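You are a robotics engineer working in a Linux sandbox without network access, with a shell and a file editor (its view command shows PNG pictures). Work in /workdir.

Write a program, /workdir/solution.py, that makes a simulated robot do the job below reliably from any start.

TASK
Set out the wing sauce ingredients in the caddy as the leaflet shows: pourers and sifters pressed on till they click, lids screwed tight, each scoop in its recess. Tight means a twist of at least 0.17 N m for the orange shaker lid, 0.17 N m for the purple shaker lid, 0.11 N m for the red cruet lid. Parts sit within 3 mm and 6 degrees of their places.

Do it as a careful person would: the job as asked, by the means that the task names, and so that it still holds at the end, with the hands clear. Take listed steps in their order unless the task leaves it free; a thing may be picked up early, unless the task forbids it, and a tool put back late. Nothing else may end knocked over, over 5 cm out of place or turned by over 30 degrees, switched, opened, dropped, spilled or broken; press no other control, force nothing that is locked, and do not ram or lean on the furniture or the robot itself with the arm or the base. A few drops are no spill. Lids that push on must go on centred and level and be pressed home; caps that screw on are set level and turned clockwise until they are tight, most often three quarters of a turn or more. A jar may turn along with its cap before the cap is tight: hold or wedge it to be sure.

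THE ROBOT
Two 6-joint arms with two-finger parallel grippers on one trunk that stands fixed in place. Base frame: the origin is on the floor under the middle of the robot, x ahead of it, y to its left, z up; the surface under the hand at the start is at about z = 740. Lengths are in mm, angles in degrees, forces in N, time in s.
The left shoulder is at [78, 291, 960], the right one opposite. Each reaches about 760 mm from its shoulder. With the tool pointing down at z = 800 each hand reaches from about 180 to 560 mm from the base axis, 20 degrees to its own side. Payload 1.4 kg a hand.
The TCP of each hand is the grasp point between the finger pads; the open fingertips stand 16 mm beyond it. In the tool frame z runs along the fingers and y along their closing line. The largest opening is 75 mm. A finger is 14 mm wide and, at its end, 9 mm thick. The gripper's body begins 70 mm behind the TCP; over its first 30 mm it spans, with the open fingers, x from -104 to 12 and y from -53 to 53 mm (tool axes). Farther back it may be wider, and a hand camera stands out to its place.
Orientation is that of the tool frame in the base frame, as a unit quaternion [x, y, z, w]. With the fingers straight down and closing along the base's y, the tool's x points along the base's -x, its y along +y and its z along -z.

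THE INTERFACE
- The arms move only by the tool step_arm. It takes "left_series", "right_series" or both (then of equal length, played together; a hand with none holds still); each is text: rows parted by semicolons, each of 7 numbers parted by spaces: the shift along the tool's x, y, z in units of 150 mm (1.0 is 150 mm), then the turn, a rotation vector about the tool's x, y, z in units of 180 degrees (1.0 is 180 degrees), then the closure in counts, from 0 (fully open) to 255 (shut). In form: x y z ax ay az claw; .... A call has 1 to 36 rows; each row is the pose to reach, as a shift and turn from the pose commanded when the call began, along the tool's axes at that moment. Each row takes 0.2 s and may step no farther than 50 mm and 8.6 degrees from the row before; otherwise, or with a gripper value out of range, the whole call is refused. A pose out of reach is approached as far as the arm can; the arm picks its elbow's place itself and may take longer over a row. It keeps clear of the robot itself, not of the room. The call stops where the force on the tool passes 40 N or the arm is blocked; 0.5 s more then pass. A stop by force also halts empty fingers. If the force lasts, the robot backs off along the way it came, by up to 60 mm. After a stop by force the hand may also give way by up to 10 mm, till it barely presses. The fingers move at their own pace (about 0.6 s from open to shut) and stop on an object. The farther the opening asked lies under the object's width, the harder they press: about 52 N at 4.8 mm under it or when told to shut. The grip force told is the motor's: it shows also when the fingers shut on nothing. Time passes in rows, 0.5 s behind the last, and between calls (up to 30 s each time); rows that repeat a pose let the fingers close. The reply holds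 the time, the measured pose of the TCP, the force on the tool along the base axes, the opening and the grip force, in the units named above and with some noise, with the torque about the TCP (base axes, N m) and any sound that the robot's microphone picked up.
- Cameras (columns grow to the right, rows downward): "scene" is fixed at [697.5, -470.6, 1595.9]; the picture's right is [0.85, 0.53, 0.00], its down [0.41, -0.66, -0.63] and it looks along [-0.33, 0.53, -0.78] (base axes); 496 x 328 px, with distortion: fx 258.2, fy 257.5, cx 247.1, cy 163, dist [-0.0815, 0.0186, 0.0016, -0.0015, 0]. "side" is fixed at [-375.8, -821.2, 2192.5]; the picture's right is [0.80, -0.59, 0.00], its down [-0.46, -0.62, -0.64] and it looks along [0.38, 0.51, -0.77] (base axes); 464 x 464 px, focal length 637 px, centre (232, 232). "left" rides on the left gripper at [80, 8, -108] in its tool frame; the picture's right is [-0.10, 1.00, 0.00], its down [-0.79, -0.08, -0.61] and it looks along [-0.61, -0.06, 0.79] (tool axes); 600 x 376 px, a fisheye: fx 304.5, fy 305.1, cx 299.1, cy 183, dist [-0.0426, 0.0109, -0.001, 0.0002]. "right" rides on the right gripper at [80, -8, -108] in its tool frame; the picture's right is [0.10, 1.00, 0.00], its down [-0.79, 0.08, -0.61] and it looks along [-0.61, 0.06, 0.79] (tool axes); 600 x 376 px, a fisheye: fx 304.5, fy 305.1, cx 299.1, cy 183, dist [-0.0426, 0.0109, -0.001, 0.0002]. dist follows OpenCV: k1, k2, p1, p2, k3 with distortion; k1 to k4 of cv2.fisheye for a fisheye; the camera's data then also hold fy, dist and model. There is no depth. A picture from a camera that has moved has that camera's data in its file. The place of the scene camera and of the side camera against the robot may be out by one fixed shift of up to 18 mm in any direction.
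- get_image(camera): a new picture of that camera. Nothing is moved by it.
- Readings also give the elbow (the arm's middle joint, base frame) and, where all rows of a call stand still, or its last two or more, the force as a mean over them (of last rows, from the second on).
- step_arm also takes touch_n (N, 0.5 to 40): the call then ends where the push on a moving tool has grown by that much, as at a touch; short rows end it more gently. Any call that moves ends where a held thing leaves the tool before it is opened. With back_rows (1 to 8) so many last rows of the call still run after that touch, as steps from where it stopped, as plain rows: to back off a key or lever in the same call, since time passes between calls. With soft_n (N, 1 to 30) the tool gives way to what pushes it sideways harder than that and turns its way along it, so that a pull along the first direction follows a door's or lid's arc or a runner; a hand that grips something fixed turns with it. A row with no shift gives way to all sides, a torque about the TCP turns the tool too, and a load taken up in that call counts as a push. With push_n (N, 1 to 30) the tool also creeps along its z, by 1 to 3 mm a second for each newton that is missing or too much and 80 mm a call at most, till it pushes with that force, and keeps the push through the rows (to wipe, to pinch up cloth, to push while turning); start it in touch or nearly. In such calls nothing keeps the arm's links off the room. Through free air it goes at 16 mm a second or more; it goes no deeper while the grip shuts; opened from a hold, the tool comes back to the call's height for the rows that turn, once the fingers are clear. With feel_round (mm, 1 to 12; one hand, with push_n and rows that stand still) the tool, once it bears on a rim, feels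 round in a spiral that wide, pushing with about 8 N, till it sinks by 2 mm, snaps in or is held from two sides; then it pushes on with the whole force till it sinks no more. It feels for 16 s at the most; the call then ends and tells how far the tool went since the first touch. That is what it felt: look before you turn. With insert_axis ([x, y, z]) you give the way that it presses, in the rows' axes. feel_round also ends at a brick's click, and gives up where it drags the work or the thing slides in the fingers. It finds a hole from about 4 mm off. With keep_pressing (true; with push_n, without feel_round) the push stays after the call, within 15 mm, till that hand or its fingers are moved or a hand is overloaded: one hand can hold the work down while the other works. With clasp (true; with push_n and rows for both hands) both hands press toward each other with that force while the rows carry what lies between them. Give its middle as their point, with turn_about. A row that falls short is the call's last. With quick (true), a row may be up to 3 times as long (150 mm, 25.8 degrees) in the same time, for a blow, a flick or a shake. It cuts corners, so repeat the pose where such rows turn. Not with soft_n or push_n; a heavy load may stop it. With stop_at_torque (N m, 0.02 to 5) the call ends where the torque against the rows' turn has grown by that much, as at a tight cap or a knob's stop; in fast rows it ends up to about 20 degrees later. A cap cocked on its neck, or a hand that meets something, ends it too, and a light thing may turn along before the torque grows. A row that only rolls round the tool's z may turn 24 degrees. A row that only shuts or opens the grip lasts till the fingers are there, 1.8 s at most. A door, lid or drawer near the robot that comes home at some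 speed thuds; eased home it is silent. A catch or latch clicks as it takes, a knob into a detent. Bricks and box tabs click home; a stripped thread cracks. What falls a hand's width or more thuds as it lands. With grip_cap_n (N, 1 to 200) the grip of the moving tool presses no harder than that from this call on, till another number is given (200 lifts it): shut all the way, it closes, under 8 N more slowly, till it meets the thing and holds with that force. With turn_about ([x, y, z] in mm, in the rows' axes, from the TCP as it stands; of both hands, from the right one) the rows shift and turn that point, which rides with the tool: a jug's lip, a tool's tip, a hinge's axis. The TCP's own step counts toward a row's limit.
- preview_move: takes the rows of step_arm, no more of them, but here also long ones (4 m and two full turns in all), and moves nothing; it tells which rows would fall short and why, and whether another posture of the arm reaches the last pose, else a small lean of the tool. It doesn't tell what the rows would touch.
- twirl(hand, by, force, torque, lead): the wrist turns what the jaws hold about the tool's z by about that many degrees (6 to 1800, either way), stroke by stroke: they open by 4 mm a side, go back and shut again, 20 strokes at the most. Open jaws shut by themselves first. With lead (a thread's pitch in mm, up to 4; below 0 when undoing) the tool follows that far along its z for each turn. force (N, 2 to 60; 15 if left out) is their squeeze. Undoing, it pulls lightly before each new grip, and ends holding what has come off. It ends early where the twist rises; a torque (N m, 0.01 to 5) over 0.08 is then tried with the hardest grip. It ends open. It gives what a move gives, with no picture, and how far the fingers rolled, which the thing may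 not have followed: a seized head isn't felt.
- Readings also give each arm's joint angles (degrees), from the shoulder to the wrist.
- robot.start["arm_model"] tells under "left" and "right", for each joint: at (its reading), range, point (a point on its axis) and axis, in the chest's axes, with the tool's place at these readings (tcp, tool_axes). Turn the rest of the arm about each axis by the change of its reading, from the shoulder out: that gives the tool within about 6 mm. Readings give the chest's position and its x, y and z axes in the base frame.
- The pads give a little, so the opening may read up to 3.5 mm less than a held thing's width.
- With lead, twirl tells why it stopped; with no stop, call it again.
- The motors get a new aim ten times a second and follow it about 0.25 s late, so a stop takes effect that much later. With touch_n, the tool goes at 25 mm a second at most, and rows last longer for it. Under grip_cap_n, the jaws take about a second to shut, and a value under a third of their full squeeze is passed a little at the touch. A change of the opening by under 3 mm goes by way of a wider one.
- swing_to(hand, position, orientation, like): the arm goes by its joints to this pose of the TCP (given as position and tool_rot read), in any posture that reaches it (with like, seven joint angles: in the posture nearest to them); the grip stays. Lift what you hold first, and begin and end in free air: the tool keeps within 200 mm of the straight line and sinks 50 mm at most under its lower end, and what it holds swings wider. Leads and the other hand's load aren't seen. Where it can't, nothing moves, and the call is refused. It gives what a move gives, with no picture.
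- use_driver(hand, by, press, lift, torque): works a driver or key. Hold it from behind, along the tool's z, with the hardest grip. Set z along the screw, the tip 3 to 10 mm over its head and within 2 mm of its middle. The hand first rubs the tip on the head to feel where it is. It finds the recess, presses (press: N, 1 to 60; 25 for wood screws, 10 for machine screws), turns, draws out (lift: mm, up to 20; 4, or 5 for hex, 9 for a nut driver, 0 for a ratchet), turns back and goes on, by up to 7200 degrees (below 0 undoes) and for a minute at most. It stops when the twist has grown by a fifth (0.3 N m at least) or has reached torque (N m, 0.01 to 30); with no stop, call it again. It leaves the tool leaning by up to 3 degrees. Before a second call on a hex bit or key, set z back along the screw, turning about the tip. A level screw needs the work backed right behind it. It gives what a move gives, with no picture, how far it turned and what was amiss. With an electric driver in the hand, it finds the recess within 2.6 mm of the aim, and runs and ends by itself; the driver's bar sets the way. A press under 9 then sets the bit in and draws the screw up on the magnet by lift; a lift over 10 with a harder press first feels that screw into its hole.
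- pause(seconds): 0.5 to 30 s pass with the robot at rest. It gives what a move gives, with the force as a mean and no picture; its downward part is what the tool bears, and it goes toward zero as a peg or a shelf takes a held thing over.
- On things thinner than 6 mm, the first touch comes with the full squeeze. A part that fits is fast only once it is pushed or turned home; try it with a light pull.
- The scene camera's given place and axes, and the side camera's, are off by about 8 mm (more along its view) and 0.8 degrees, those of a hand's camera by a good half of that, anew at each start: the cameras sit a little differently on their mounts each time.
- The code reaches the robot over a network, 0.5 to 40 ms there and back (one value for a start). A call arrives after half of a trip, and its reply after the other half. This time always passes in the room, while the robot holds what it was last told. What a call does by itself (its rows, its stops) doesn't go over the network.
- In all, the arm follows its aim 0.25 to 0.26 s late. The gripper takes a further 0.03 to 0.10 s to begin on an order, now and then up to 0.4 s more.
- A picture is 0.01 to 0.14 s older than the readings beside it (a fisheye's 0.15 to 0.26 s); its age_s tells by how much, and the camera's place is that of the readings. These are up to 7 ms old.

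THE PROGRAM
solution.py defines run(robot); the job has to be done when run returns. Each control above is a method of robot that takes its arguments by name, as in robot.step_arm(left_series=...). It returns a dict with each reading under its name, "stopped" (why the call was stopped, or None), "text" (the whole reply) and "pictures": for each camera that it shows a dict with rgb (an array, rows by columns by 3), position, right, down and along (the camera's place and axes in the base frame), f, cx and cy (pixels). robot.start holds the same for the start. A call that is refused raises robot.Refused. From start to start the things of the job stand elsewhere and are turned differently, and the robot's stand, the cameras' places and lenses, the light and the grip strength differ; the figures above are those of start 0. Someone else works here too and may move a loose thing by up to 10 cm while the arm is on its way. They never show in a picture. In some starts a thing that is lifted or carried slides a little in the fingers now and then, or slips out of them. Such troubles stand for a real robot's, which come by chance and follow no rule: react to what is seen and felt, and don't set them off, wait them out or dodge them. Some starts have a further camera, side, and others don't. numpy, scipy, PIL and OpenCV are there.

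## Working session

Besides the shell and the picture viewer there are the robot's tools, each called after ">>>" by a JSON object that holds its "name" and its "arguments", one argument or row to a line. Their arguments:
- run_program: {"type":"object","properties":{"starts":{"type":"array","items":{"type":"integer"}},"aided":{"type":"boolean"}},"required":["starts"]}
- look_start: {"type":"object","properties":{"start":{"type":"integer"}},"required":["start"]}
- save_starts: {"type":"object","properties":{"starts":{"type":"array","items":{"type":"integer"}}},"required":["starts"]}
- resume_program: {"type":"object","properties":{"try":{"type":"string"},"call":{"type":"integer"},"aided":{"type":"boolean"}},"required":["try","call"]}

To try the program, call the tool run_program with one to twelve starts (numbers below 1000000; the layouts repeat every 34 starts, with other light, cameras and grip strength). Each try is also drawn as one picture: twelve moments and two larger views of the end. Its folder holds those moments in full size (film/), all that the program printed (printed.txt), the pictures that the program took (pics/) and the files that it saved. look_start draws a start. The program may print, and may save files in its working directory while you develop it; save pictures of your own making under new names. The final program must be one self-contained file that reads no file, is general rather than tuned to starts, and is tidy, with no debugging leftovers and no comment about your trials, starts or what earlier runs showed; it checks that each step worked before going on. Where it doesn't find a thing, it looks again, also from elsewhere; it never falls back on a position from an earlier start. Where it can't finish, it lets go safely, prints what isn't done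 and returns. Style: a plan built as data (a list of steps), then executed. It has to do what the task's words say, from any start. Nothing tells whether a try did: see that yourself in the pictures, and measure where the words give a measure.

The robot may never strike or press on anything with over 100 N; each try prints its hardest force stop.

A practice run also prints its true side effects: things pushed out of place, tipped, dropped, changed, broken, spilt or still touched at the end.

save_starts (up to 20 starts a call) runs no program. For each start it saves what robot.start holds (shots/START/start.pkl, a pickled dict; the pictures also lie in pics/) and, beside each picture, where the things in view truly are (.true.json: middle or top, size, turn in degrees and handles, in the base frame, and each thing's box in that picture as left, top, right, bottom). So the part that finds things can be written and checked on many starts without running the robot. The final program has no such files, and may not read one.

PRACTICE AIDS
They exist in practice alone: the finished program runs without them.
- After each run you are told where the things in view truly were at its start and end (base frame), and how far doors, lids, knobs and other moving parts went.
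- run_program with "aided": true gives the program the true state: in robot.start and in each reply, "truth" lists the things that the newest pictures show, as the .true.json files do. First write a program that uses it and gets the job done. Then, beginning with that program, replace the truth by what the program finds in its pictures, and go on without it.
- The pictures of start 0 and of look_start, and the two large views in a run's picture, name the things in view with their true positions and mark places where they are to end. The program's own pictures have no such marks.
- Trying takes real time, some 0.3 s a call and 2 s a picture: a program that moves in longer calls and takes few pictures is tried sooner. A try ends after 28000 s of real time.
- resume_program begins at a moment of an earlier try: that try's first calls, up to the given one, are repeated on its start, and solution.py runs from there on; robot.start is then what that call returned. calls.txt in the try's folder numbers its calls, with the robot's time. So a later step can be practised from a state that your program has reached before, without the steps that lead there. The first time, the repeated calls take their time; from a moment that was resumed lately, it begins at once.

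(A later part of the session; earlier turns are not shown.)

```bash
cd /workdir && cat src/02_shapes.py src/02t_things.py src/03_calibration.py
```

```text
# ---------------------------------------------------------------------------- shapes


@dataclass(frozen=True)
class Block:
    """An upright prism with rounded corners; its foot is narrower all round by taper. With a wall, it is hollow."""
    width: float
    depth: float
    corner: float
    low: float
    high: float
    x: float = 0.0
    y: float = 0.0
    taper: float = 0.0
    wall: float = 0.0

    def distance(self, points):
        """Signed distance of points from the block."""
        height = points[..., 2]
        over_x = np.abs(points[..., 0] - self.x) - self.width / 2 + self.corner
        over_y = np.abs(points[..., 1] - self.y) - self.depth / 2 + self.corner
        side = np.hypot(np.maximum(over_x, 0), np.maximum(over_y, 0)) - self.corner
        side += np.minimum(np.maximum(over_x, over_y), 0)
        if self.taper:
            side += self.taper * np.clip((self.high - height) / (self.high - self.low), 0, 1)
        if self.wall:
            side = np.abs(side + self.wall / 2) - self.wall / 2
        level = np.maximum(self.low - height, height - self.high)
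        return np.hypot(np.maximum(side, 0), np.maximum(level, 0)) + np.minimum(np.maximum(side, level), 0)

    def outline(self, count):
        """Points spread evenly round the top face, and their outward normals."""
        a, b = self.width / 2 - self.corner, self.depth / 2 - self.corner
        arc = np.pi / 2 * self.corner + 1e-6
        marks = np.cumsum([0, 2 * b, arc, 2 * a, arc, 2 * b, arc, 2 * a, arc]) + 1e-9 * np.arange(9)
        way = (np.arange(count) + 0.5) / count * marks[-1]
        angle = np.interp(way, marks, np.pi / 2 * np.array([0, 0, 1, 1, 2, 2, 3, 3, 4]))
        normal = np.stack([np.cos(angle), np.sin(angle), 0 * angle], -1)
        core = np.stack([np.interp(way, marks, a * np.array([1, 1, 1, -1, -1, -1, -1, 1, 1])) + self.x,
                         np.interp(way, marks, b * np.array([-1, 1, 1, 1, 1, -1, -1, -1, -1])) + self.y,
                         np.full(count, self.high)], -1)
        return core + self.corner * normal, normal

    def rim(self, count, step=(0, 0, 0), weight=1.0):
        places, normal = self.outline(count)
        return Edges.of(places, np.cross(UP, normal), -normal, step, weight)

    def foot(self, count, eye, step=(0, 0, 0), weight=1.0):
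        """The part of the lower edge that faces the eye."""
        places, normal = self.outline(count)
        places = places - self.taper * normal - (self.high - self.low) * UP
        return Edges.of(places, np.cross(UP, normal), -normal, step, weight)[self.facing(count, eye) > 0]

    def facing(self, count, eye):
        places, normal = self.outline(count)
        return ((eye - places) * (normal - UP * self.taper / (self.high - self.low))).sum(1)

    def limbs(self, count, eye, step=(0, 0, 0), weight=1.0):
        """The upright edges of the silhouette."""
        places, normal = self.outline(120)
        facing = self.facing(120, eye) > 0
        turning = np.flatnonzero(facing != np.roll(facing, 1))
        down = -self.taper * normal[turning] - (self.high - self.low) * UP
        part = np.linspace(0.12, 0.88, count)[:, None, None]
        return Edges.of((places[turning] + part * down).reshape(-1, 3), np.tile(unit(down), (count, 1)),
                        np.tile(-normal[turning], (count, 1)), step, weight)

    def crosses(self, eye, points, margin=0.0, beyond=False):
        """Whether the block lies between the eye and each point (or on the ray behind it)."""
        way = points - eye
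        rise = np.where(np.abs(way[:, 2]) < 1e-6, 1e-6, way[:, 2])
        ends = (np.array([[self.low - margin], [self.high + margin]]) - eye[2]) / rise
        near, far = np.clip(np.sort(ends, 0), *((1, 3) if beyond else (0, 1)))
        part = near + np.linspace(0.02, 0.98, 10)[:, None] * (far - near)
        return (far > near) & (self.distance(eye + part[..., None] * way).min(0) < margin)


def disc(diameter, low, high, **more):
    return Block(diameter, diameter, diameter / 2, low, high, **more)


def square(side, corner, low, high, **more):
    return Block(side, side, corner, low, high, **more)


# The caddy's frame: origin under its middle, x along the row of wells, y toward the wells.
DECK_Z, RIM_Z, STEP_Y, WELL_Y, LABEL_Y, BOWL_Y, FOOT_Y = 18.0, 33.8, 40.0, 74.2, 31.3, -1.8, -95.8
COLUMNS = (-125.9, -63.9, -2.9, 63.1, 129.1)
CADDY_BLOCKS = (Block(324, 220, 0, 0, DECK_Z), Block(324, 70, 0, 0, RIM_Z, y=75))
WELLS = tuple(square(side, corner, 0, RIM_Z, x=x, y=WELL_Y) for x, side, corner in
              zip(COLUMNS, (43.6, 48.7, 43.9, 52.7, 46.8), (21.8, 24.35, 7, 7, 7)))
LABELS = tuple(Block(56.6, 13.8, 0, 0, DECK_Z, x=x, y=LABEL_Y) for x in COLUMNS)
LABEL_STEPS = ((-1, -0.3, 0.5), (-1, -0.2, 0), (-0.5, -1, -0.5), (-1, -0.9, 0.3), (-0.5, -1, -0.5))
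RECESSES = tuple(disc(size, 0, DECK_Z, x=x, y=y) for x, bowl in zip(COLUMNS[1:], (33.4, 24.5, 29.2, 40.8))
                 for size, y in ((bowl, BOWL_Y), (12.0, FOOT_Y)))
DARKER = (-1, -1, -0.6)


def caddy_edges(eye):
    parts = [label.rim(28, step) for label, step in zip(LABELS, LABEL_STEPS)]
    parts += [well.rim(28, DARKER) for well in WELLS]
    parts += [recess.rim(18 if recess.width > 20 else 10, DARKER) for recess in RECESSES]
    deck = CADDY_BLOCKS[0].rim(90, weight=0.5)
    parts += [deck[deck.places[:, 1] < STEP_Y], CADDY_BLOCKS[1].rim(70, weight=0.5)]
    edges = Edges.join(parts)
    return edges[(edges.places[:, 2] > DECK_Z) | ~CADDY_BLOCKS[1].crosses(eye, edges.places, 0.7)]


# A finger's outline in the tool's frame, y counted outward from its pad.
FINGER_FRONT = np.array([[6.5, 2.3, 15.45], [7.05, 6.45, -10.7], [7.5, 23.15, -52.45]])
FINGER_BACK = np.array([[-7.0, 0, 15.5], [-17.7, 0, 3.3], [-52.9, 1.7, -40.0]])
FINGER_ROOT = np.array([[9, 0, -62], [9, 25, -62], [-70, 0, -62], [-70, 25, -62], [-20, 23, -48]])


def on_finger(points, side, opening):
    return (points + [-0.5, opening / 2, -3.4]) * [1, side, 1]


def finger_edges(opening):
    parts = []
    for side in (-1, 1):
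        front, back = on_finger(FINGER_FRONT, side, opening), on_finger(FINGER_BACK, side, opening)
        for line, count, inward in ((front[:2], 12, -side), (front[1:], 14, -side), (back[:2], 5, side),
                                    (back[1:], 17, side)):
            places = line[0] + np.linspace(0.1, 0.8 if inward == side else 0.9, count)[:, None] * (line[1] - line[0])
            parts.append(Edges.of(places, unit(line[1] - line[0]), (0, inward, 0), (-1, -1, -1)))
        tip = on_finger(np.array([[7.0, 0.7, 15.7]]), side, opening)
        parts.append(Edges.of(tip, (0, 1, 0), (0, 0, -1), (-1, -1, -1), 4.0))
    return Edges.join(parts)


def gripper_hulls(opening):
    """Corner points of the convex pieces of the gripper that its camera sees."""
    front, back = FINGER_FRONT, FINGER_BACK
    pieces = [np.vstack([front[:2], back[:2], [[7, 0, 16], [7, 0, -11], [-29, 0, -11]]]),
              np.vstack([front[1:], back[2:], FINGER_ROOT, [[7, 0, -11], [-29, 0, -11]]])]
    hulls = [on_finger(piece, side, opening) for piece in pieces for side in (-1, 1)]
    bar = np.array([[x, y, z] for x in (9, -20) for y in (-40, 25) for z in (-60, -70)])
    body = np.array([[x, y, z] for x in (12, -60) for y in (-54, 54) for z in (-70, -95)])
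    return hulls + [on_finger(bar, -1, opening), body]

# ---------------------------------------------------------------------------- things


@dataclass(frozen=True)
class Kind:
    """What is known of a thing beforehand. Its frame has its origin under its upright axis.

    drawn lists blocks, the one of its colour first, each with the weights of its rim, its sides and its foot.
    colour is a logarithm, taken against the caddy's bamboo. grips lists places to hold it by, each as
    (point under the fingertips, width, headings); period is the turn after which it looks the same.
    """
    name: str
    family: str
    colour: tuple
    drawn: tuple
    solids: tuple
    grips: tuple
    period: float = 0.0
    weight: float = 0.0

    @property
    def top(self):
        return max(block.high for block in self.solids)

    def edges(self, eye):
        parts = []
        for block, rim, sides, foot in self.drawn:
            around = 4 * int(np.clip((block.width + block.depth) / 7, 3, 11))
            upward = int(np.clip((block.high - block.low) / 4 + 1, 2, 10))
            own = Edges.join([block.rim(around, weight=rim), block.limbs(upward, eye, weight=sides),
                              block.foot(around, eye, weight=foot)])
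            own = own[own.weight > 0]
            for other, _, solid, _ in self.drawn:
                if self.family != "bottle" and solid and other.high > block.high:
                    own = own[~other.crosses(eye, own.places, -0.3)]
            parts.append(own)
        return Edges.join(parts)

    def rims(self, only_round):
        return Edges.join([block.rim(40, weight=rim) for block, rim, _, _ in self.drawn
                           if rim == 1 and (block.depth == 2 * block.corner or not only_round)])


def cruet(name, colour, weight, side, corner, neck, bore, heights):
    fill, shoulder_z, neck_z, top = heights
    tube = disc(neck, neck_z, top)
    drawn = ((square(side - 3.8, corner - 1.9, 4, fill), 1, 1, 0.6), (tube, 1, 1, 1), (disc(bore, 0, top), 0.4, 0, 0))
    solids = (square(side, corner, 0, shoulder_z), disc(neck, shoulder_z, neck_z, taper=(neck - side) / 2), tube)
    return Kind(name, "bottle", colour, drawn, solids, (((0, 0, neck_z + 2), neck, None),),
                0 if 2 * corner == side else 90, weight)


def shaker(name, colour, weight, side, mouth, ring, fill, top):
    drawn = ((square(side - 4, 7.6, 5, fill), 1, 1, 0.6), (disc(mouth, top - 8, top), 1, 1, 0),
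             (disc(mouth - 4, 0, top), 0.6, 0, 0), (disc(ring, top - 16, top - 8), 0.5, 1, 1))
    solids = (square(side, 9, 0, top - 22), disc(ring, 0, top - 8), disc(mouth, 0, top))
    return Kind(name, "bottle", colour, drawn, solids, (((0, 0, top - 14), ring, None),), 90, weight)


def pourer(name, colour, size):
    collar, spout = disc(size, 0, 13.8), disc(14.6, 13.8, 29.2)
    return Kind(name, "pourer", colour, ((collar, 1, 1, 1), (spout, 1, 1, 0), (disc(10.4, 0, 29.2), 1, 0, 0)),
                (collar, spout), (((0, 0, 2.5), size, None),))


def cap(name, family, colour, size, top, grip_low):
    body = disc(size, 0, top)
    return Kind(name, family, colour, ((body, 1, 1, 1),), (body,), (((0, 0, grip_low), size, None),))


def scoop(name, size, top):
    bowl, peg = disc(size, 0, top, taper=size / 10), disc(8, 0, 10, y=FOOT_Y - BOWL_Y)
    start = size / 2 + 9.6
    handle = Block(12.5, 101.5 - start, 3, 10.5, 15.2, y=-(101.5 + start) / 2)
    neck = Block(9, 12, 0, top - 4, top, y=-size / 2 - 5)
    grips = tuple(((0, -along, 7.0), 12.5, (90, -90)) for along in (start + 9, start + 24, 76))
    slanted = tuple(90 + lean + back for lean in (-45, -30, -15, 0, 15, 30, 45) for back in (0, 180))
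    return Kind(name, "scoop", (-2.45, -2.1, -0.9), ((bowl, 1, 1, 1), (handle, 1, 0, 1)), (bowl, handle, peg, neck),
                grips + (((0, 0, top - 5), size, slanted),), 360)


KINDS = {kind.name: kind for kind in (
    cruet("soy cruet", (-0.95, -0.75, -0.25), 2.2, 41, 20.5, 19.3, 14.5, (78.2, 84, 101, 122)),
    cruet("vinegar cruet", (0.27, 0.5, 0.8), 2.5, 46, 23, 24.7, 19.8, (78.6, 84, 101, 126)),
    cruet("maple cruet", (0.0, -0.2, -0.22), 3.7, 44.5, 9, 23.1, 18.4, (85.7, 92, 108, 128)),
    shaker("ginger shaker", (-0.03, 0.1, 0.27), 1.5, 42, 29.7, 36.1, 61.2, 88),
    shaker("garlic shaker", (0.13, 0.4, 0.82), 1.8, 50.5, 37.4, 43.4, 66.8, 94),
    pourer("blue pourer", (-1.7, -0.9, 0.1), 26), pourer("beige pourer", (0.0, 0.1, 0.35), 31.8),
    cap("yellow sifter", "sifter", (0.1, 0.2, -0.4), 35.1, 8.6, 1.5),
    cap("white sifter", "sifter", (0.2, 0.4, 0.9), 42.5, 8.6, 1.5),
    cap("red cruet lid", "lid", (0.0, -1.0, -0.5), 29.4, 16.5, 4),
    cap("orange shaker lid", "lid", (0.1, -0.2, -0.9), 42.4, 19.3, 5),
    cap("purple shaker lid", "lid", (-0.5, -0.6, 0.5), 50.5, 19.3, 5),
    scoop("half teaspoon scoop", 22.2, 11.6), scoop("teaspoon scoop", 27.5, 13.2),
    scoop("half tablespoon scoop", 31.6, 15.0), scoop("tablespoon scoop", 39.6, 19.0))}

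TRAY_RIM, TRAY_FLOOR = Block(320, 240, 16, 0, 12, wall=3), Block(320, 240, 16, 0, 4)
CARD_LEAN, CARD_WIDTH, CARD_HEIGHT = 29.5, 425.0, 304.0
BLUER = (-0.3, 0.3, 1)


def tray_edges(eye):
    return TRAY_RIM.rim(140, BLUER)


def leaflet_edges(eye):
    """The leaflet's frame has its origin in the middle of its foot, and x toward its back."""
    part, slope, sideways = np.linspace(0.03, 0.97, 30)[:, None], ry(CARD_LEAN) @ UP, np.array([0, 1.0, 0])
    return Edges.join([Edges.of((part - 0.5) * CARD_WIDTH * sideways, sideways, slope, BLUER)]
                      + [Edges.of(side * CARD_WIDTH / 2 * sideways + part * CARD_HEIGHT * slope, slope, -side * sideways)
                         for side in (-1, 1)])
# ---------------------------------------------------------------------------- calibration

# How the true arm may differ from its readings: (count, deviation) of each kind of error.
ARM_ERRORS = {"base_shift": (3, 5.0), "base_lean": (2, 0.8), "zero": (6, 2.0), "sag": (3, 0.8), "slack": (6, 0.12),
              "length": (3, 0.7), "lens_shift": (3, 4.0), "lens_turn": (3, 0.35), "drift": (6, 0.07)}
ERROR_SIGMA = np.concatenate([[sigma] * count for count, sigma in ARM_ERRORS.values()])
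ERROR_SPLITS = np.cumsum([count for count, _ in ARM_ERRORS.values()])[:-1]


def true_camera(hand, q, play, errors):
    """Where a hand's camera truly is at these joint readings; play is the side each gear lies on."""
    e, side = dict(zip(ARM_ERRORS, np.split(errors, ERROR_SPLITS, -1))), SIDE[hand]
    tool, chain = forward(hand, q)
    elbow, wrist, gripper = (norm((place - chain[..., 0, :])[..., :2])
                             for place in (chain[..., 1, :], chain[..., 2, :], apply(tool, (-44, 0, -110))))
    elbow = elbow * np.sign(q[..., 1])
    levers = np.stack([(gripper + 0.9 * wrist + 1.2 * elbow) / 1000, (gripper + 0.9 * wrist - 1.9 * elbow) / 500,
                       (gripper - wrist) / 100], -1)
    q = q + e["zero"] + e["slack"] * play + e["drift"]
    q[..., 1:4] += e["sag"] * levers
    rot = rx(e["base_lean"][..., 0]) @ ry(e["base_lean"][..., 1]) @ rz(-side * q[..., 0])
    place = shoulder(hand) + e["base_shift"] + rot @ [20.0, 0, 0]
    for k, (angle, link) in enumerate(((q[..., 1], UPPER_ARM), (q[..., 2] - 90, FOREARM), (q[..., 3] - 90, WRIST))):
        rot = rot @ ry(angle)
        place = place + rot @ link + e["length"][..., k:k + 1] * (rot @ unit(np.array(link)))
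    rot = rot @ rx(side * (q[..., 4] - 90)) @ rz(side * q[..., 5])
    return pose(rot @ DOWN, place + rot @ HAND) @ nominal_mount(hand) @ pose(turn(e["lens_turn"]), e["lens_shift"])


class Calibration:
    """A Kalman filter over both arms' errors and the caddy's place, fed by pictures of the caddy."""

    def __init__(self):
        size = len(ERROR_SIGMA)
        self.part = {hand: slice(k * size, (k + 1) * size) for k, hand in enumerate(SIDE)}
        self.sigma = np.r_[ERROR_SIGMA, ERROR_SIGMA, 300.0, 300.0, 90.0]
        self.state, self.covariance = np.zeros(len(self.sigma)), np.diag(self.sigma ** 2)
        self.mount = {hand: nominal_mount(hand) for hand in SIDE}
        self.last = {}

    @staticmethod
    def _caddy(state):
        return pose(rz(state[..., -1]), np.stack([state[..., -3], state[..., -2], TABLE_Z + 0 * state[..., -1]], -1))

    @property
    def caddy(self):
        return self._caddy(self.state)

    def camera(self, hand, q, play):
        return true_camera(hand, q, play, self.state[self.part[hand]])

    def tool(self, hand, q, play):
        return self.camera(hand, q, play) @ inverse(self.mount[hand])

    def travel(self, hand, q):
        """The small errors that no model explains fade and come anew as the arm moves."""
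        moved = np.abs(q - self.last.get(hand, q))
        keep = np.exp(-moved / 8 - norm(moved) / 40)
        drift = np.arange(self.part[hand].stop - 6, self.part[hand].stop)
        self.state[drift] *= keep
        self.covariance[drift] *= keep[:, None]
        self.covariance[:, drift] *= keep
        self.covariance[drift, drift] += (1 - keep ** 2) * self.sigma[drift] ** 2 + 0.01 ** 2
        self.last[hand] = q

    def loosen(self, shift_by, turn_by):
        """The caddy may have moved by about this much."""
        self.covariance[-3:, -3:] += np.diag(np.square([shift_by, shift_by, turn_by]))

    def _view(self, shot, around):
        """The caddy in the camera's frame at a state, and how its twist goes with the state."""
        states = around + np.vstack([np.zeros(len(around)), 1e-3 * np.eye(len(around))])
        views = inverse(true_camera(shot.hand, shot.joints, shot.play, states[:, self.part[shot.hand]]))
        views = views @ self._caddy(states)
        return views[0], twist(inverse(views[0]) @ views[1:]).T / 1e-3

    def expect(self, shot):
        self.travel(shot.hand, shot.joints)
        view, slope = self._view(shot, self.state)
        return view, slope @ self.covariance @ slope.T

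    def update(self, shot, fit, around=None):
        self.travel(shot.hand, shot.joints)
        around = self.state if around is None else around
        view, slope = self._view(shot, around)
        miss = twist(inverse(view) @ fit.frame) - slope @ (self.state - around)
        noise = 2 * np.linalg.inv(fit.information + 1e-4 * np.eye(6))
        gain = self.covariance @ slope.T @ np.linalg.inv(slope @ self.covariance @ slope.T + noise)
        self.state = self.state + gain @ miss
        self.covariance = self.covariance - gain @ slope @ self.covariance
        self.covariance = (self.covariance + self.covariance.T) / 2

    def start_over(self, sightings):
        """Solves anew from (shot, fit) pairs, however far the arms are out."""
        caddy = sightings[0][0].camera @ sightings[0][1].frame
        around = np.r_[np.zeros(len(self.sigma) - 3), caddy[:2, 3], yaw_of(caddy)]
        for _ in range(3):
            self.state = np.r_[np.zeros(len(around) - 3), around[-3:]]
            self.covariance, self.last = np.diag(self.sigma ** 2), {}
            for shot, fit in sightings:
                self.update(shot, fit, around)
            around = self.state


def cover_gripper(shot, mount, margin=2.5):
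    """Marks the pixels that the hand's own gripper covers."""
    shot.clear = shot.lit.astype(np.uint8)
    part = np.linspace(0, 1, 5)[:, None, None, None]
    for hull in gripper_hulls(shot.opening):
        points = (hull[:, None] + part * (hull[None] - hull[:, None])).reshape(-1, 3)
        corners = cv2.convexHull(np.round(8 * shot.project(apply(inverse(mount), points))).astype(np.int32))
        cv2.fillConvexPoly(shot.clear, corners, 0, shift=3)
        cv2.polylines(shot.clear, [corners], True, 0, int(2 * margin), shift=3)


def find_mount(shots):
    """The camera's true place on the gripper, from the fingers' outlines in some of its pictures."""
    nominal, total, moment = nominal_mount(shots[0].hand), np.zeros((6, 6)), np.zeros(6)
    sigma = np.array([5, 4, 5, 0.3, 0.3, 0.3])
    shots = [copy(shot) for shot in shots]
    for shot in shots:
        shot.clear = shot.lit.astype(np.uint8)
    fits = [locate(shot, lambda eye: finger_edges(shot.opening), inverse(nominal), sigma) for shot in shots]
    best = max(fit.support for fit in fits)
    for fit in fits:
        if fit.support > best - 0.12:
            total += fit.information
            moment += fit.information @ twist(nominal @ fit.frame)
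    return inverse(from_twist(np.linalg.solve(total + 1e-6 * np.eye(6), moment))) @ nominal


def find_caddy(shot, hidden=None):
    """Looks for the caddy anywhere in a picture, even before the arm is calibrated."""
    grid, best = Grid((60, -270), (830, 500), 3.0), None
    edges = caddy_edges(np.array([0, 0, 1000.0]))
    hints = [hint for error in (-44, -22, 0, 22, 44)
             for hint in sweep(shot, edges, grid, TABLE_Z + error, np.arange(0, 360, 4), 1.5, 3)]
    for _, frame in sorted(hints, key=lambda hint: -hint[0])[:6]:
        frame = inverse(shot.camera) @ frame
        ray = unit(inverse(frame)[:3, 3])
        covariance = np.diag(np.square([4, 4, 4, 3, 3, 2.0]))
        covariance[:3, :3] += 15 ** 2 * np.outer(ray, ray)
        for part in (1, 0.5, 0.2):
            fit = locate(shot, caddy_edges, frame, part * covariance, hidden)
            frame = fit.frame
        if fit.seen > 0.35 and (best is None or fit.support > best.support):
            best = fit
        if best is not None and best.support > 0.72:
            break
    return best if best is not None and best.support > 0.6 else None
```

```bash
cd /workdir && cat src/04_arm.py src/05_planning.py
```

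```text
# ---------------------------------------------------------------------------- arms

CALL_ROWS = 36
STIFFNESS = np.radians([80.0, 80.0, 80.0, 10.0, 10.0, 10.0])
FRICTION = np.array([0.13, 0.28, 0.22, 0.16, 0.16, 0.16])
GRIP_POINT = np.array([0.0, 0.0, 9.0])


class Setback(Exception):
    """Something did not go as planned."""


class Arm:
    """Moves one arm. Poses are true ones: the calibration turns them into readings and back.

    The joints are soft springs, so the commands lead them by what friction, the load and any
    wanted push ask for.
    """

    def __init__(self, robot, hand, calibration):
        self.robot, self.hand, self.calibration = robot, hand, calibration
        self.closure, self.weight, self.heard, self.stop = 0, 0.0, "", None
        self.play, self.joints = np.zeros(6), None
        self.read(robot.start)
        self.command = self.joints
        self.lens = Shot(robot.start["pictures"][hand], hand)
        cover_gripper(self.lens, nominal_mount(hand))

    def read(self, reply):
        hand = self.hand
        reading = pose(Rotation.from_quat(reply[hand + "_tool_rot"]).as_matrix(), reply[hand + "_position"])
        self.opening = reply[hand + "_width"]
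        self.force = np.array(reply.get(hand + "_mean force", reply[hand + "_contact_force"]), float)
        self.moment = np.array(reply[hand + "_moment"], float)
        self.heard += str(reply.get("heard", ""))
        self.pass_through(joints_for(hand, reading))

    def pass_through(self, joints):
        """Keeps track of the side of its play on which each gear lies."""
        if self.joints is not None:
            self.play = np.clip(self.play + (joints - self.joints) / 0.25, -1, 1)
        self.joints = joints

    @property
    def tool(self):
        return self.calibration.tool(self.hand, self.joints, self.play)

    @property
    def push(self):
        """How hard the tool, or what it holds, bears down."""
        return self.force[2] + self.weight

    def joints_at(self, tools):
        """What the motors read when the tool is truly at these poses."""
        wanted = joints = joints_for(self.hand, tools)
        for _ in range(4):
            play = np.clip(self.play + (joints - self.joints) / 0.25, -1, 1)
            found = joints_for(self.hand, self.calibration.tool(self.hand, joints, play))
            joints = joints + np.nan_to_num(wanted - found)
        if np.isnan(joints).any():
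            raise Setback("a pose is out of reach")
        return joints

    def lead(self, joints, push=0.0, torque=0.0):
        """The lead that carries the load, bears down by push and twists clockwise by torque."""
        tools = forward(self.hand, joints[..., None, :] + np.vstack([np.zeros(6), 1e-3 * np.eye(6)]))[0]
        heights = apply(tools, GRIP_POINT)[..., 2] / 1000
        turns = np.radians(yaw_of(tools[..., 1:, :, :] @ inverse(tools[..., :1, :, :])))
        work = (heights[..., 1:] - heights[..., :1]) * (self.weight - np.asarray(push)[..., None])
        return (work - turns * np.asarray(torque)[..., None]) / np.radians(1e-3) / STIFFNESS

    def send(self, rows, **options):
        """Runs through rows of joint commands; tells whether all of them were run."""
        rows = np.clip(rows, JOINT_LOW, JOINT_HIGH)
        for first in range(0, len(rows), CALL_ROWS):
            part = rows[first:first + CALL_ROWS]
            steps = twist(inverse(forward(self.hand, self.command)[0]) @ forward(self.hand, part)[0])
            series = "; ".join(" ".join(f"{v:.6f}" for v in step / np.repeat([150, 180], 3)) + f" {self.closure}"
                               for step in steps)
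            self.reply = reply = self.robot.step_arm(**{self.hand + "_series": series}, **options)
            short = [key for key in reply if key.startswith(self.hand + " hand out")]
            self.stop = reply["stopped"] or (short[0] if short else None)
            self.read(reply)
            self.command = part[-1]
            if self.stop:
                self.command = self.joints + (0 if "measured" in self.stop else self.lead(self.joints))
                return False
        return True

    def pace(self, rows, speed, start):
        """Rows along a way through the joints: at most speed mm a second, eased at both ends."""
        rows = np.vstack([start, rows])
        tools = forward(self.hand, rows)[0]
        steps = twist(inverse(tools[:-1]) @ tools[1:])
        turning = min(7.0, 1.5 + speed / 25)
        lengths = np.max([norm(steps[:, :3]) / (0.2 * speed), norm(steps[:, 3:]) / turning,
                          np.abs(np.diff(rows, axis=0)).max(1) / 10], 0)
        way = np.r_[0, np.cumsum(lengths + 1e-6)]
        count = int(np.ceil(way[-1] + min(2, way[-1])))
        shares = np.minimum(np.minimum(np.arange(1, count + 1), np.arange(count, 0, -1)), 3)
        marks = way[-1] * np.cumsum(shares) / shares.sum()
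        return np.stack([np.interp(marks, way, column) for column in rows.T], -1)

    def drive(self, way, speed, push=0.0, torque=0.0, rest=0, **options):
        """Takes the joints along a way; push and torque are reached during its first rows."""
        way = self.pace(way, speed, self.joints)
        rub, rubs = np.zeros(6), []
        for step in np.diff(np.vstack([self.joints, way]), axis=0):
            rub = np.clip(rub + step / 0.08, -1, 1)
            rubs.append(rub)
        leads, before = self.lead(way, push, torque), self.command - self.joints
        blend = np.minimum(np.arange(1, len(way) + 1) / min(len(way), 3), 1)[:, None]
        rows = np.vstack([self.command, way + before + blend * (leads - before) + FRICTION * rubs])
        tools = forward(self.hand, rows)[0]
        strides = twist(inverse(tools[:-1]) @ tools[1:])
        counts = np.ceil(np.maximum(norm(strides[:, :3]) / 46, norm(strides[:, 3:]) / 8) + 1e-9).astype(int)
        rows = np.vstack([np.linspace(a, b, n + 1)[1:] for a, b, n in zip(rows, rows[1:], counts)] + [rows[-1]] * rest)
        play = self.play
        whole = self.send(rows, **options)
        if whole and len(way) > 8:
            for step in np.diff(way, axis=0):
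                play = np.clip(play + step / 0.25, -1, 1)
            self.play = play
        return whole

    def move(self, tools, speed=200.0, **options):
        """Through free air; learns from where the arm came to rest."""
        way = self.joints_at(tools)
        if not self.drive(way, speed, rest=2, **options):
            raise Setback(self.stop)
        miss = self.joints - way[-1]
        off = forward(self.hand, self.joints)[0][:3, 3] - forward(self.hand, way[-1])[0][:3, 3]
        pressed = (self.force + self.weight * UP) @ unit(off)
        if abs(self.push) > 5 or (norm(off) > 6 and pressed > 4):
            raise Setback("the hand met something")
        self.command = self.command + np.clip(miss - 0.65 * np.clip(miss, -0.4, 0.4), -1.5, 1.5)

    def slide(self, tool, speed=80.0, **options):
        self.move(between(self.tool, tool, 8), speed, **options)

    def bear(self, tool, push, speed=30.0, torque=0.0):
        """Toward a pose at which the tool is to bear on something."""
        return self.drive(self.joints_at(between(self.tool, tool, 4)), speed, push, torque, rest=3)

    def settle(self, tool, within=0.8, point=GRIP_POINT, tries=6):
        """Comes to a pose; what counts is how far a point of the tool's frame is off, sideways above all."""
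        for _ in range(tries):
            if norm((apply(self.tool, point) - apply(tool, point)) * [1, 1, 0.6]) < within:
                break
            self.slide(tool, 50)

    def stir(self, tool, radius, push):
        """Rubs round a pose in a widening spiral, so that a part finds its hole."""
        count = np.arange(1, 33)
        circles = rotate(rz(45 * count), [radius, 0, 0]) * (0.25 + 0.75 * count[:, None] / 32)
        way = self.joints_at(pose(place=np.vstack([circles, np.zeros((4, 3))])) @ tool)
        self.send(way + self.lead(way, push))

    def strength(self):
        """The hardest push that the wrist can give here before the arm counts as blocked."""
        return 11.0 / np.abs(self.lead(self.joints, self.weight + 1.0)[3:5]).max()

    def aim_fingers(self, width):
        """The fingers go to this opening with the next move."""
        self.closure = int(np.clip(round(255 * (1 - width / 75)), 0, 255))

    def grip(self, width):
        self.aim_fingers(width)
        self.send(np.tile(self.command, (4, 1)))

    def come_to_rest(self):
        for _ in range(4):
            before = self.tool
            self.read(self.robot.pause(seconds=0.5))
            if norm(twist(inverse(before) @ self.tool)) < 1.0:
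                break

    def look(self):
        self.come_to_rest()
        shot = Shot(self.robot.get_image(camera=self.hand)["pictures"][self.hand], self.hand, self.opening)
        self.pass_through(shot.joints)
        shot.play = self.play
        shot.camera = self.calibration.camera(self.hand, shot.joints, shot.play)
        cover_gripper(shot, self.calibration.mount[self.hand])
        return shot
# ---------------------------------------------------------------------------- planning

# The hand as balls (x, y, z, radius) in the tool's frame; a finger's y counts from its pad.
FINGER_BALLS = np.array([[2.5, 4.5, 11.3, 4.5], [-2.5, 4.5, 11.3, 4.5], [2.5, 4.5, 3, 4.5], [-11, 4.5, 0, 4.5],
                         [2.5, 5, -7, 5], [-9, 5, -9, 5], [-20, 5, -11, 5], [0, 6, -20, 7], [-14, 6, -21, 7],
                         [-28, 6, -23, 7], [-2, 8, -34, 9], [-20, 8, -35, 9], [-37, 8, -37, 9], [-4, 12, -53, 12],
                         [-26, 12, -53, 12], [-48, 12, -53, 12], [-66, 12, -60, 12]])
BODY_BALLS = np.array([[x, y, -79, 15] for x in (-2, -30, -60, -90) for y in (-40, -13, 13, 40)]
                      + [[-44, 0, z, 31] for z in (-115, -150, -180)] + [[x, 0, -122, 11] for x in (15, 35, 55)]
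                      + [[87, 0, -118, 24]])
ROBOT_BLOCKS = (Block(400, 910, 0, 0, 864, x=-43), disc(90, 0, 1700), disc(124, 0, 1030, x=60, y=300),
                disc(124, 0, 1030, x=60, y=-300))
PLAN_LOW, PLAN_HIGH = JOINT_LOW + [8, 8, 26, 7, 10, 8], JOINT_HIGH - [8, 8, 17, 7, 10, 8]


def hand_balls(opening):
    finger = FINGER_BALLS + [0, opening / 2, 0, 0]
    return np.vstack([finger, finger * [1, -1, 1, 1], BODY_BALLS])


def block_balls(blocks, frame):
    """Balls that fill out a thing's blocks."""
    balls = []
    for block in blocks:
        radius = min(block.width, block.depth, block.high - block.low) / 2
        spans = (block.width, block.depth, block.high - block.low)
        ticks = [np.linspace(-1, 1, 1 + int(np.ceil((span - 2 * radius) / 16))) * (span / 2 - radius) for span in spans]
        places = np.stack(np.meshgrid(*ticks), -1).reshape(-1, 3) + [block.x, block.y, (block.low + block.high) / 2]
        balls.append(np.c_[apply(frame, places), np.full(len(places), radius)])
    return np.vstack(balls)


def reach_margin(hand, tools):
    """Degrees between the joints and their limits; negative where a pose is out of reach."""
    q = joints_for(hand, tools)
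    return np.nan_to_num(np.minimum(q - PLAN_LOW, PLAN_HIGH - q).min(-1), nan=-99.0)


def clearance(hand, tools, balls, obstacles, far=40.0):
    """For each pose, the least distance from the arm to the obstacles, (frame, block) each."""
    shape, tools = tools.shape[:-2], tools.reshape(-1, 4, 4)
    q = np.nan_to_num(joints_for(hand, tools))
    elbow, wrist, cuff = np.moveaxis(forward(hand, q)[1][:, 1:], 1, 0)
    motor = cuff + 62 * (rz(-SIDE[hand] * q[:, 0]) @ ry(q[:, 1:4].sum(1) - 180))[:, :, 0]
    limbs = np.stack([motor, wrist, 0.7 * wrist + 0.3 * elbow, 0.4 * wrist + 0.6 * elbow], 1)
    places = np.concatenate([apply(tools, balls[:, :3]), limbs], 1)
    radii, least = np.r_[balls[:, 3], 40, 40, 36, 36], np.full(len(tools), far)
    lowest = (places[..., 2] - radii).min(1)
    for frame, block in obstacles:
        back = inverse(frame)
        near = block.distance(apply(back, tools[:, :3, 3])) < 330
        if frame[2, 2] > 0.99:
            near &= lowest < frame[2, 3] + block.high + far
        if near.any():
            least[near] = np.minimum(least[near], (block.distance(apply(back, places[near])) - radii).min(1))
    return least.reshape(shape)


def heading_of(tools):
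    return np.degrees(np.arctan2(-tools[..., 0, 1], tools[..., 1, 1]))


def stance_of(hand, tools):
    """Tool poses as place, heading (from the arm's own bearing) and tilt."""
    heading, place = heading_of(tools), tools[..., :3, 3]
    tilt = np.degrees(np.arctan2((tools[..., :3, 2] * rz(heading)[..., 0]).sum(-1), -tools[..., 2, 2]))
    return np.concatenate([place, np.stack([wrap(heading - bearing(hand, place)), tilt], -1)], -1)


def tools_of(hand, stances):
    return tool_pose(stances[..., :3], stances[..., 3] + bearing(hand, stances[..., :3]), stances[..., 4])


def route(hand, start, goal, balls, obstacles, keep_tilt, margin=15.0):
    """Tool poses on a free way between two poses, by a roadmap over the table; None without one."""
    if reach_margin(hand, goal) < -4:
        return None
    ends, rng = np.array([stance_of(hand, start), stance_of(hand, goal)]), np.random.default_rng(0)
    lifted = [end + [0, 0, rise, 0, 0] for end in ends for rise in (25, 50, 85, 120, 160)]
    part = rng.uniform(0, 1, (260, 1))
    spread = np.array([90, 90, 60, 35, 0 if keep_tilt else 18]) * rng.uniform(0.2, 1.3, (260, 1))
    loose = ends[0] + part * (ends[1] - ends[0]) + [0, 0, 50, 0, 0] + spread * rng.standard_normal((260, 5))
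    nodes = np.vstack([ends, lifted, loose])
    scale = np.array([1, 1, 0.6, 1.5, 2.0])
    at_ends = clearance(hand, tools_of(hand, ends), balls, obstacles)
    reach_at_ends = np.clip(reach_margin(hand, tools_of(hand, ends)).min() - 1, -20, 0)

    def free(stances):
        from_ends = norm((stances[:, None] - ends) * [1, 1, 0.3, 1.5, 2.0])
        needed = np.minimum(margin, (at_ends - 1 + 0.2 * from_ends).min(1))
        tools = tools_of(hand, stances)
        return (reach_margin(hand, tools) > reach_at_ends) & (clearance(hand, tools, balls, obstacles) > needed)

    def leg(first, second):
        return np.linspace(nodes[first], nodes[second], 2 + int(norm((nodes[first] - nodes[second]) * scale) / 8))

    nodes = nodes[free(nodes) | (np.arange(len(nodes)) < 2)][:90]
    costs, checked = norm((nodes[:, None] - nodes) * scale) + 25, set()
    for _ in range(300):
        lengths, before = dijkstra(costs, indices=1, return_predecessors=True)
        if not np.isfinite(lengths[0]):
            break
        way = [0]
        while way[-1] != 1:
            way.append(before[way[-1]])
        legs = list(zip(way, way[1:]))
        blocked = next((pair for pair in legs if pair not in checked and not free(leg(*pair)).all()), None)
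        if blocked is None:
            return tools_of(hand, np.vstack([leg(*pair)[1:] for pair in legs]))
        checked.update(legs[:legs.index(blocked)])
        costs[blocked] = costs[blocked[::-1]] = np.inf
    return None
```

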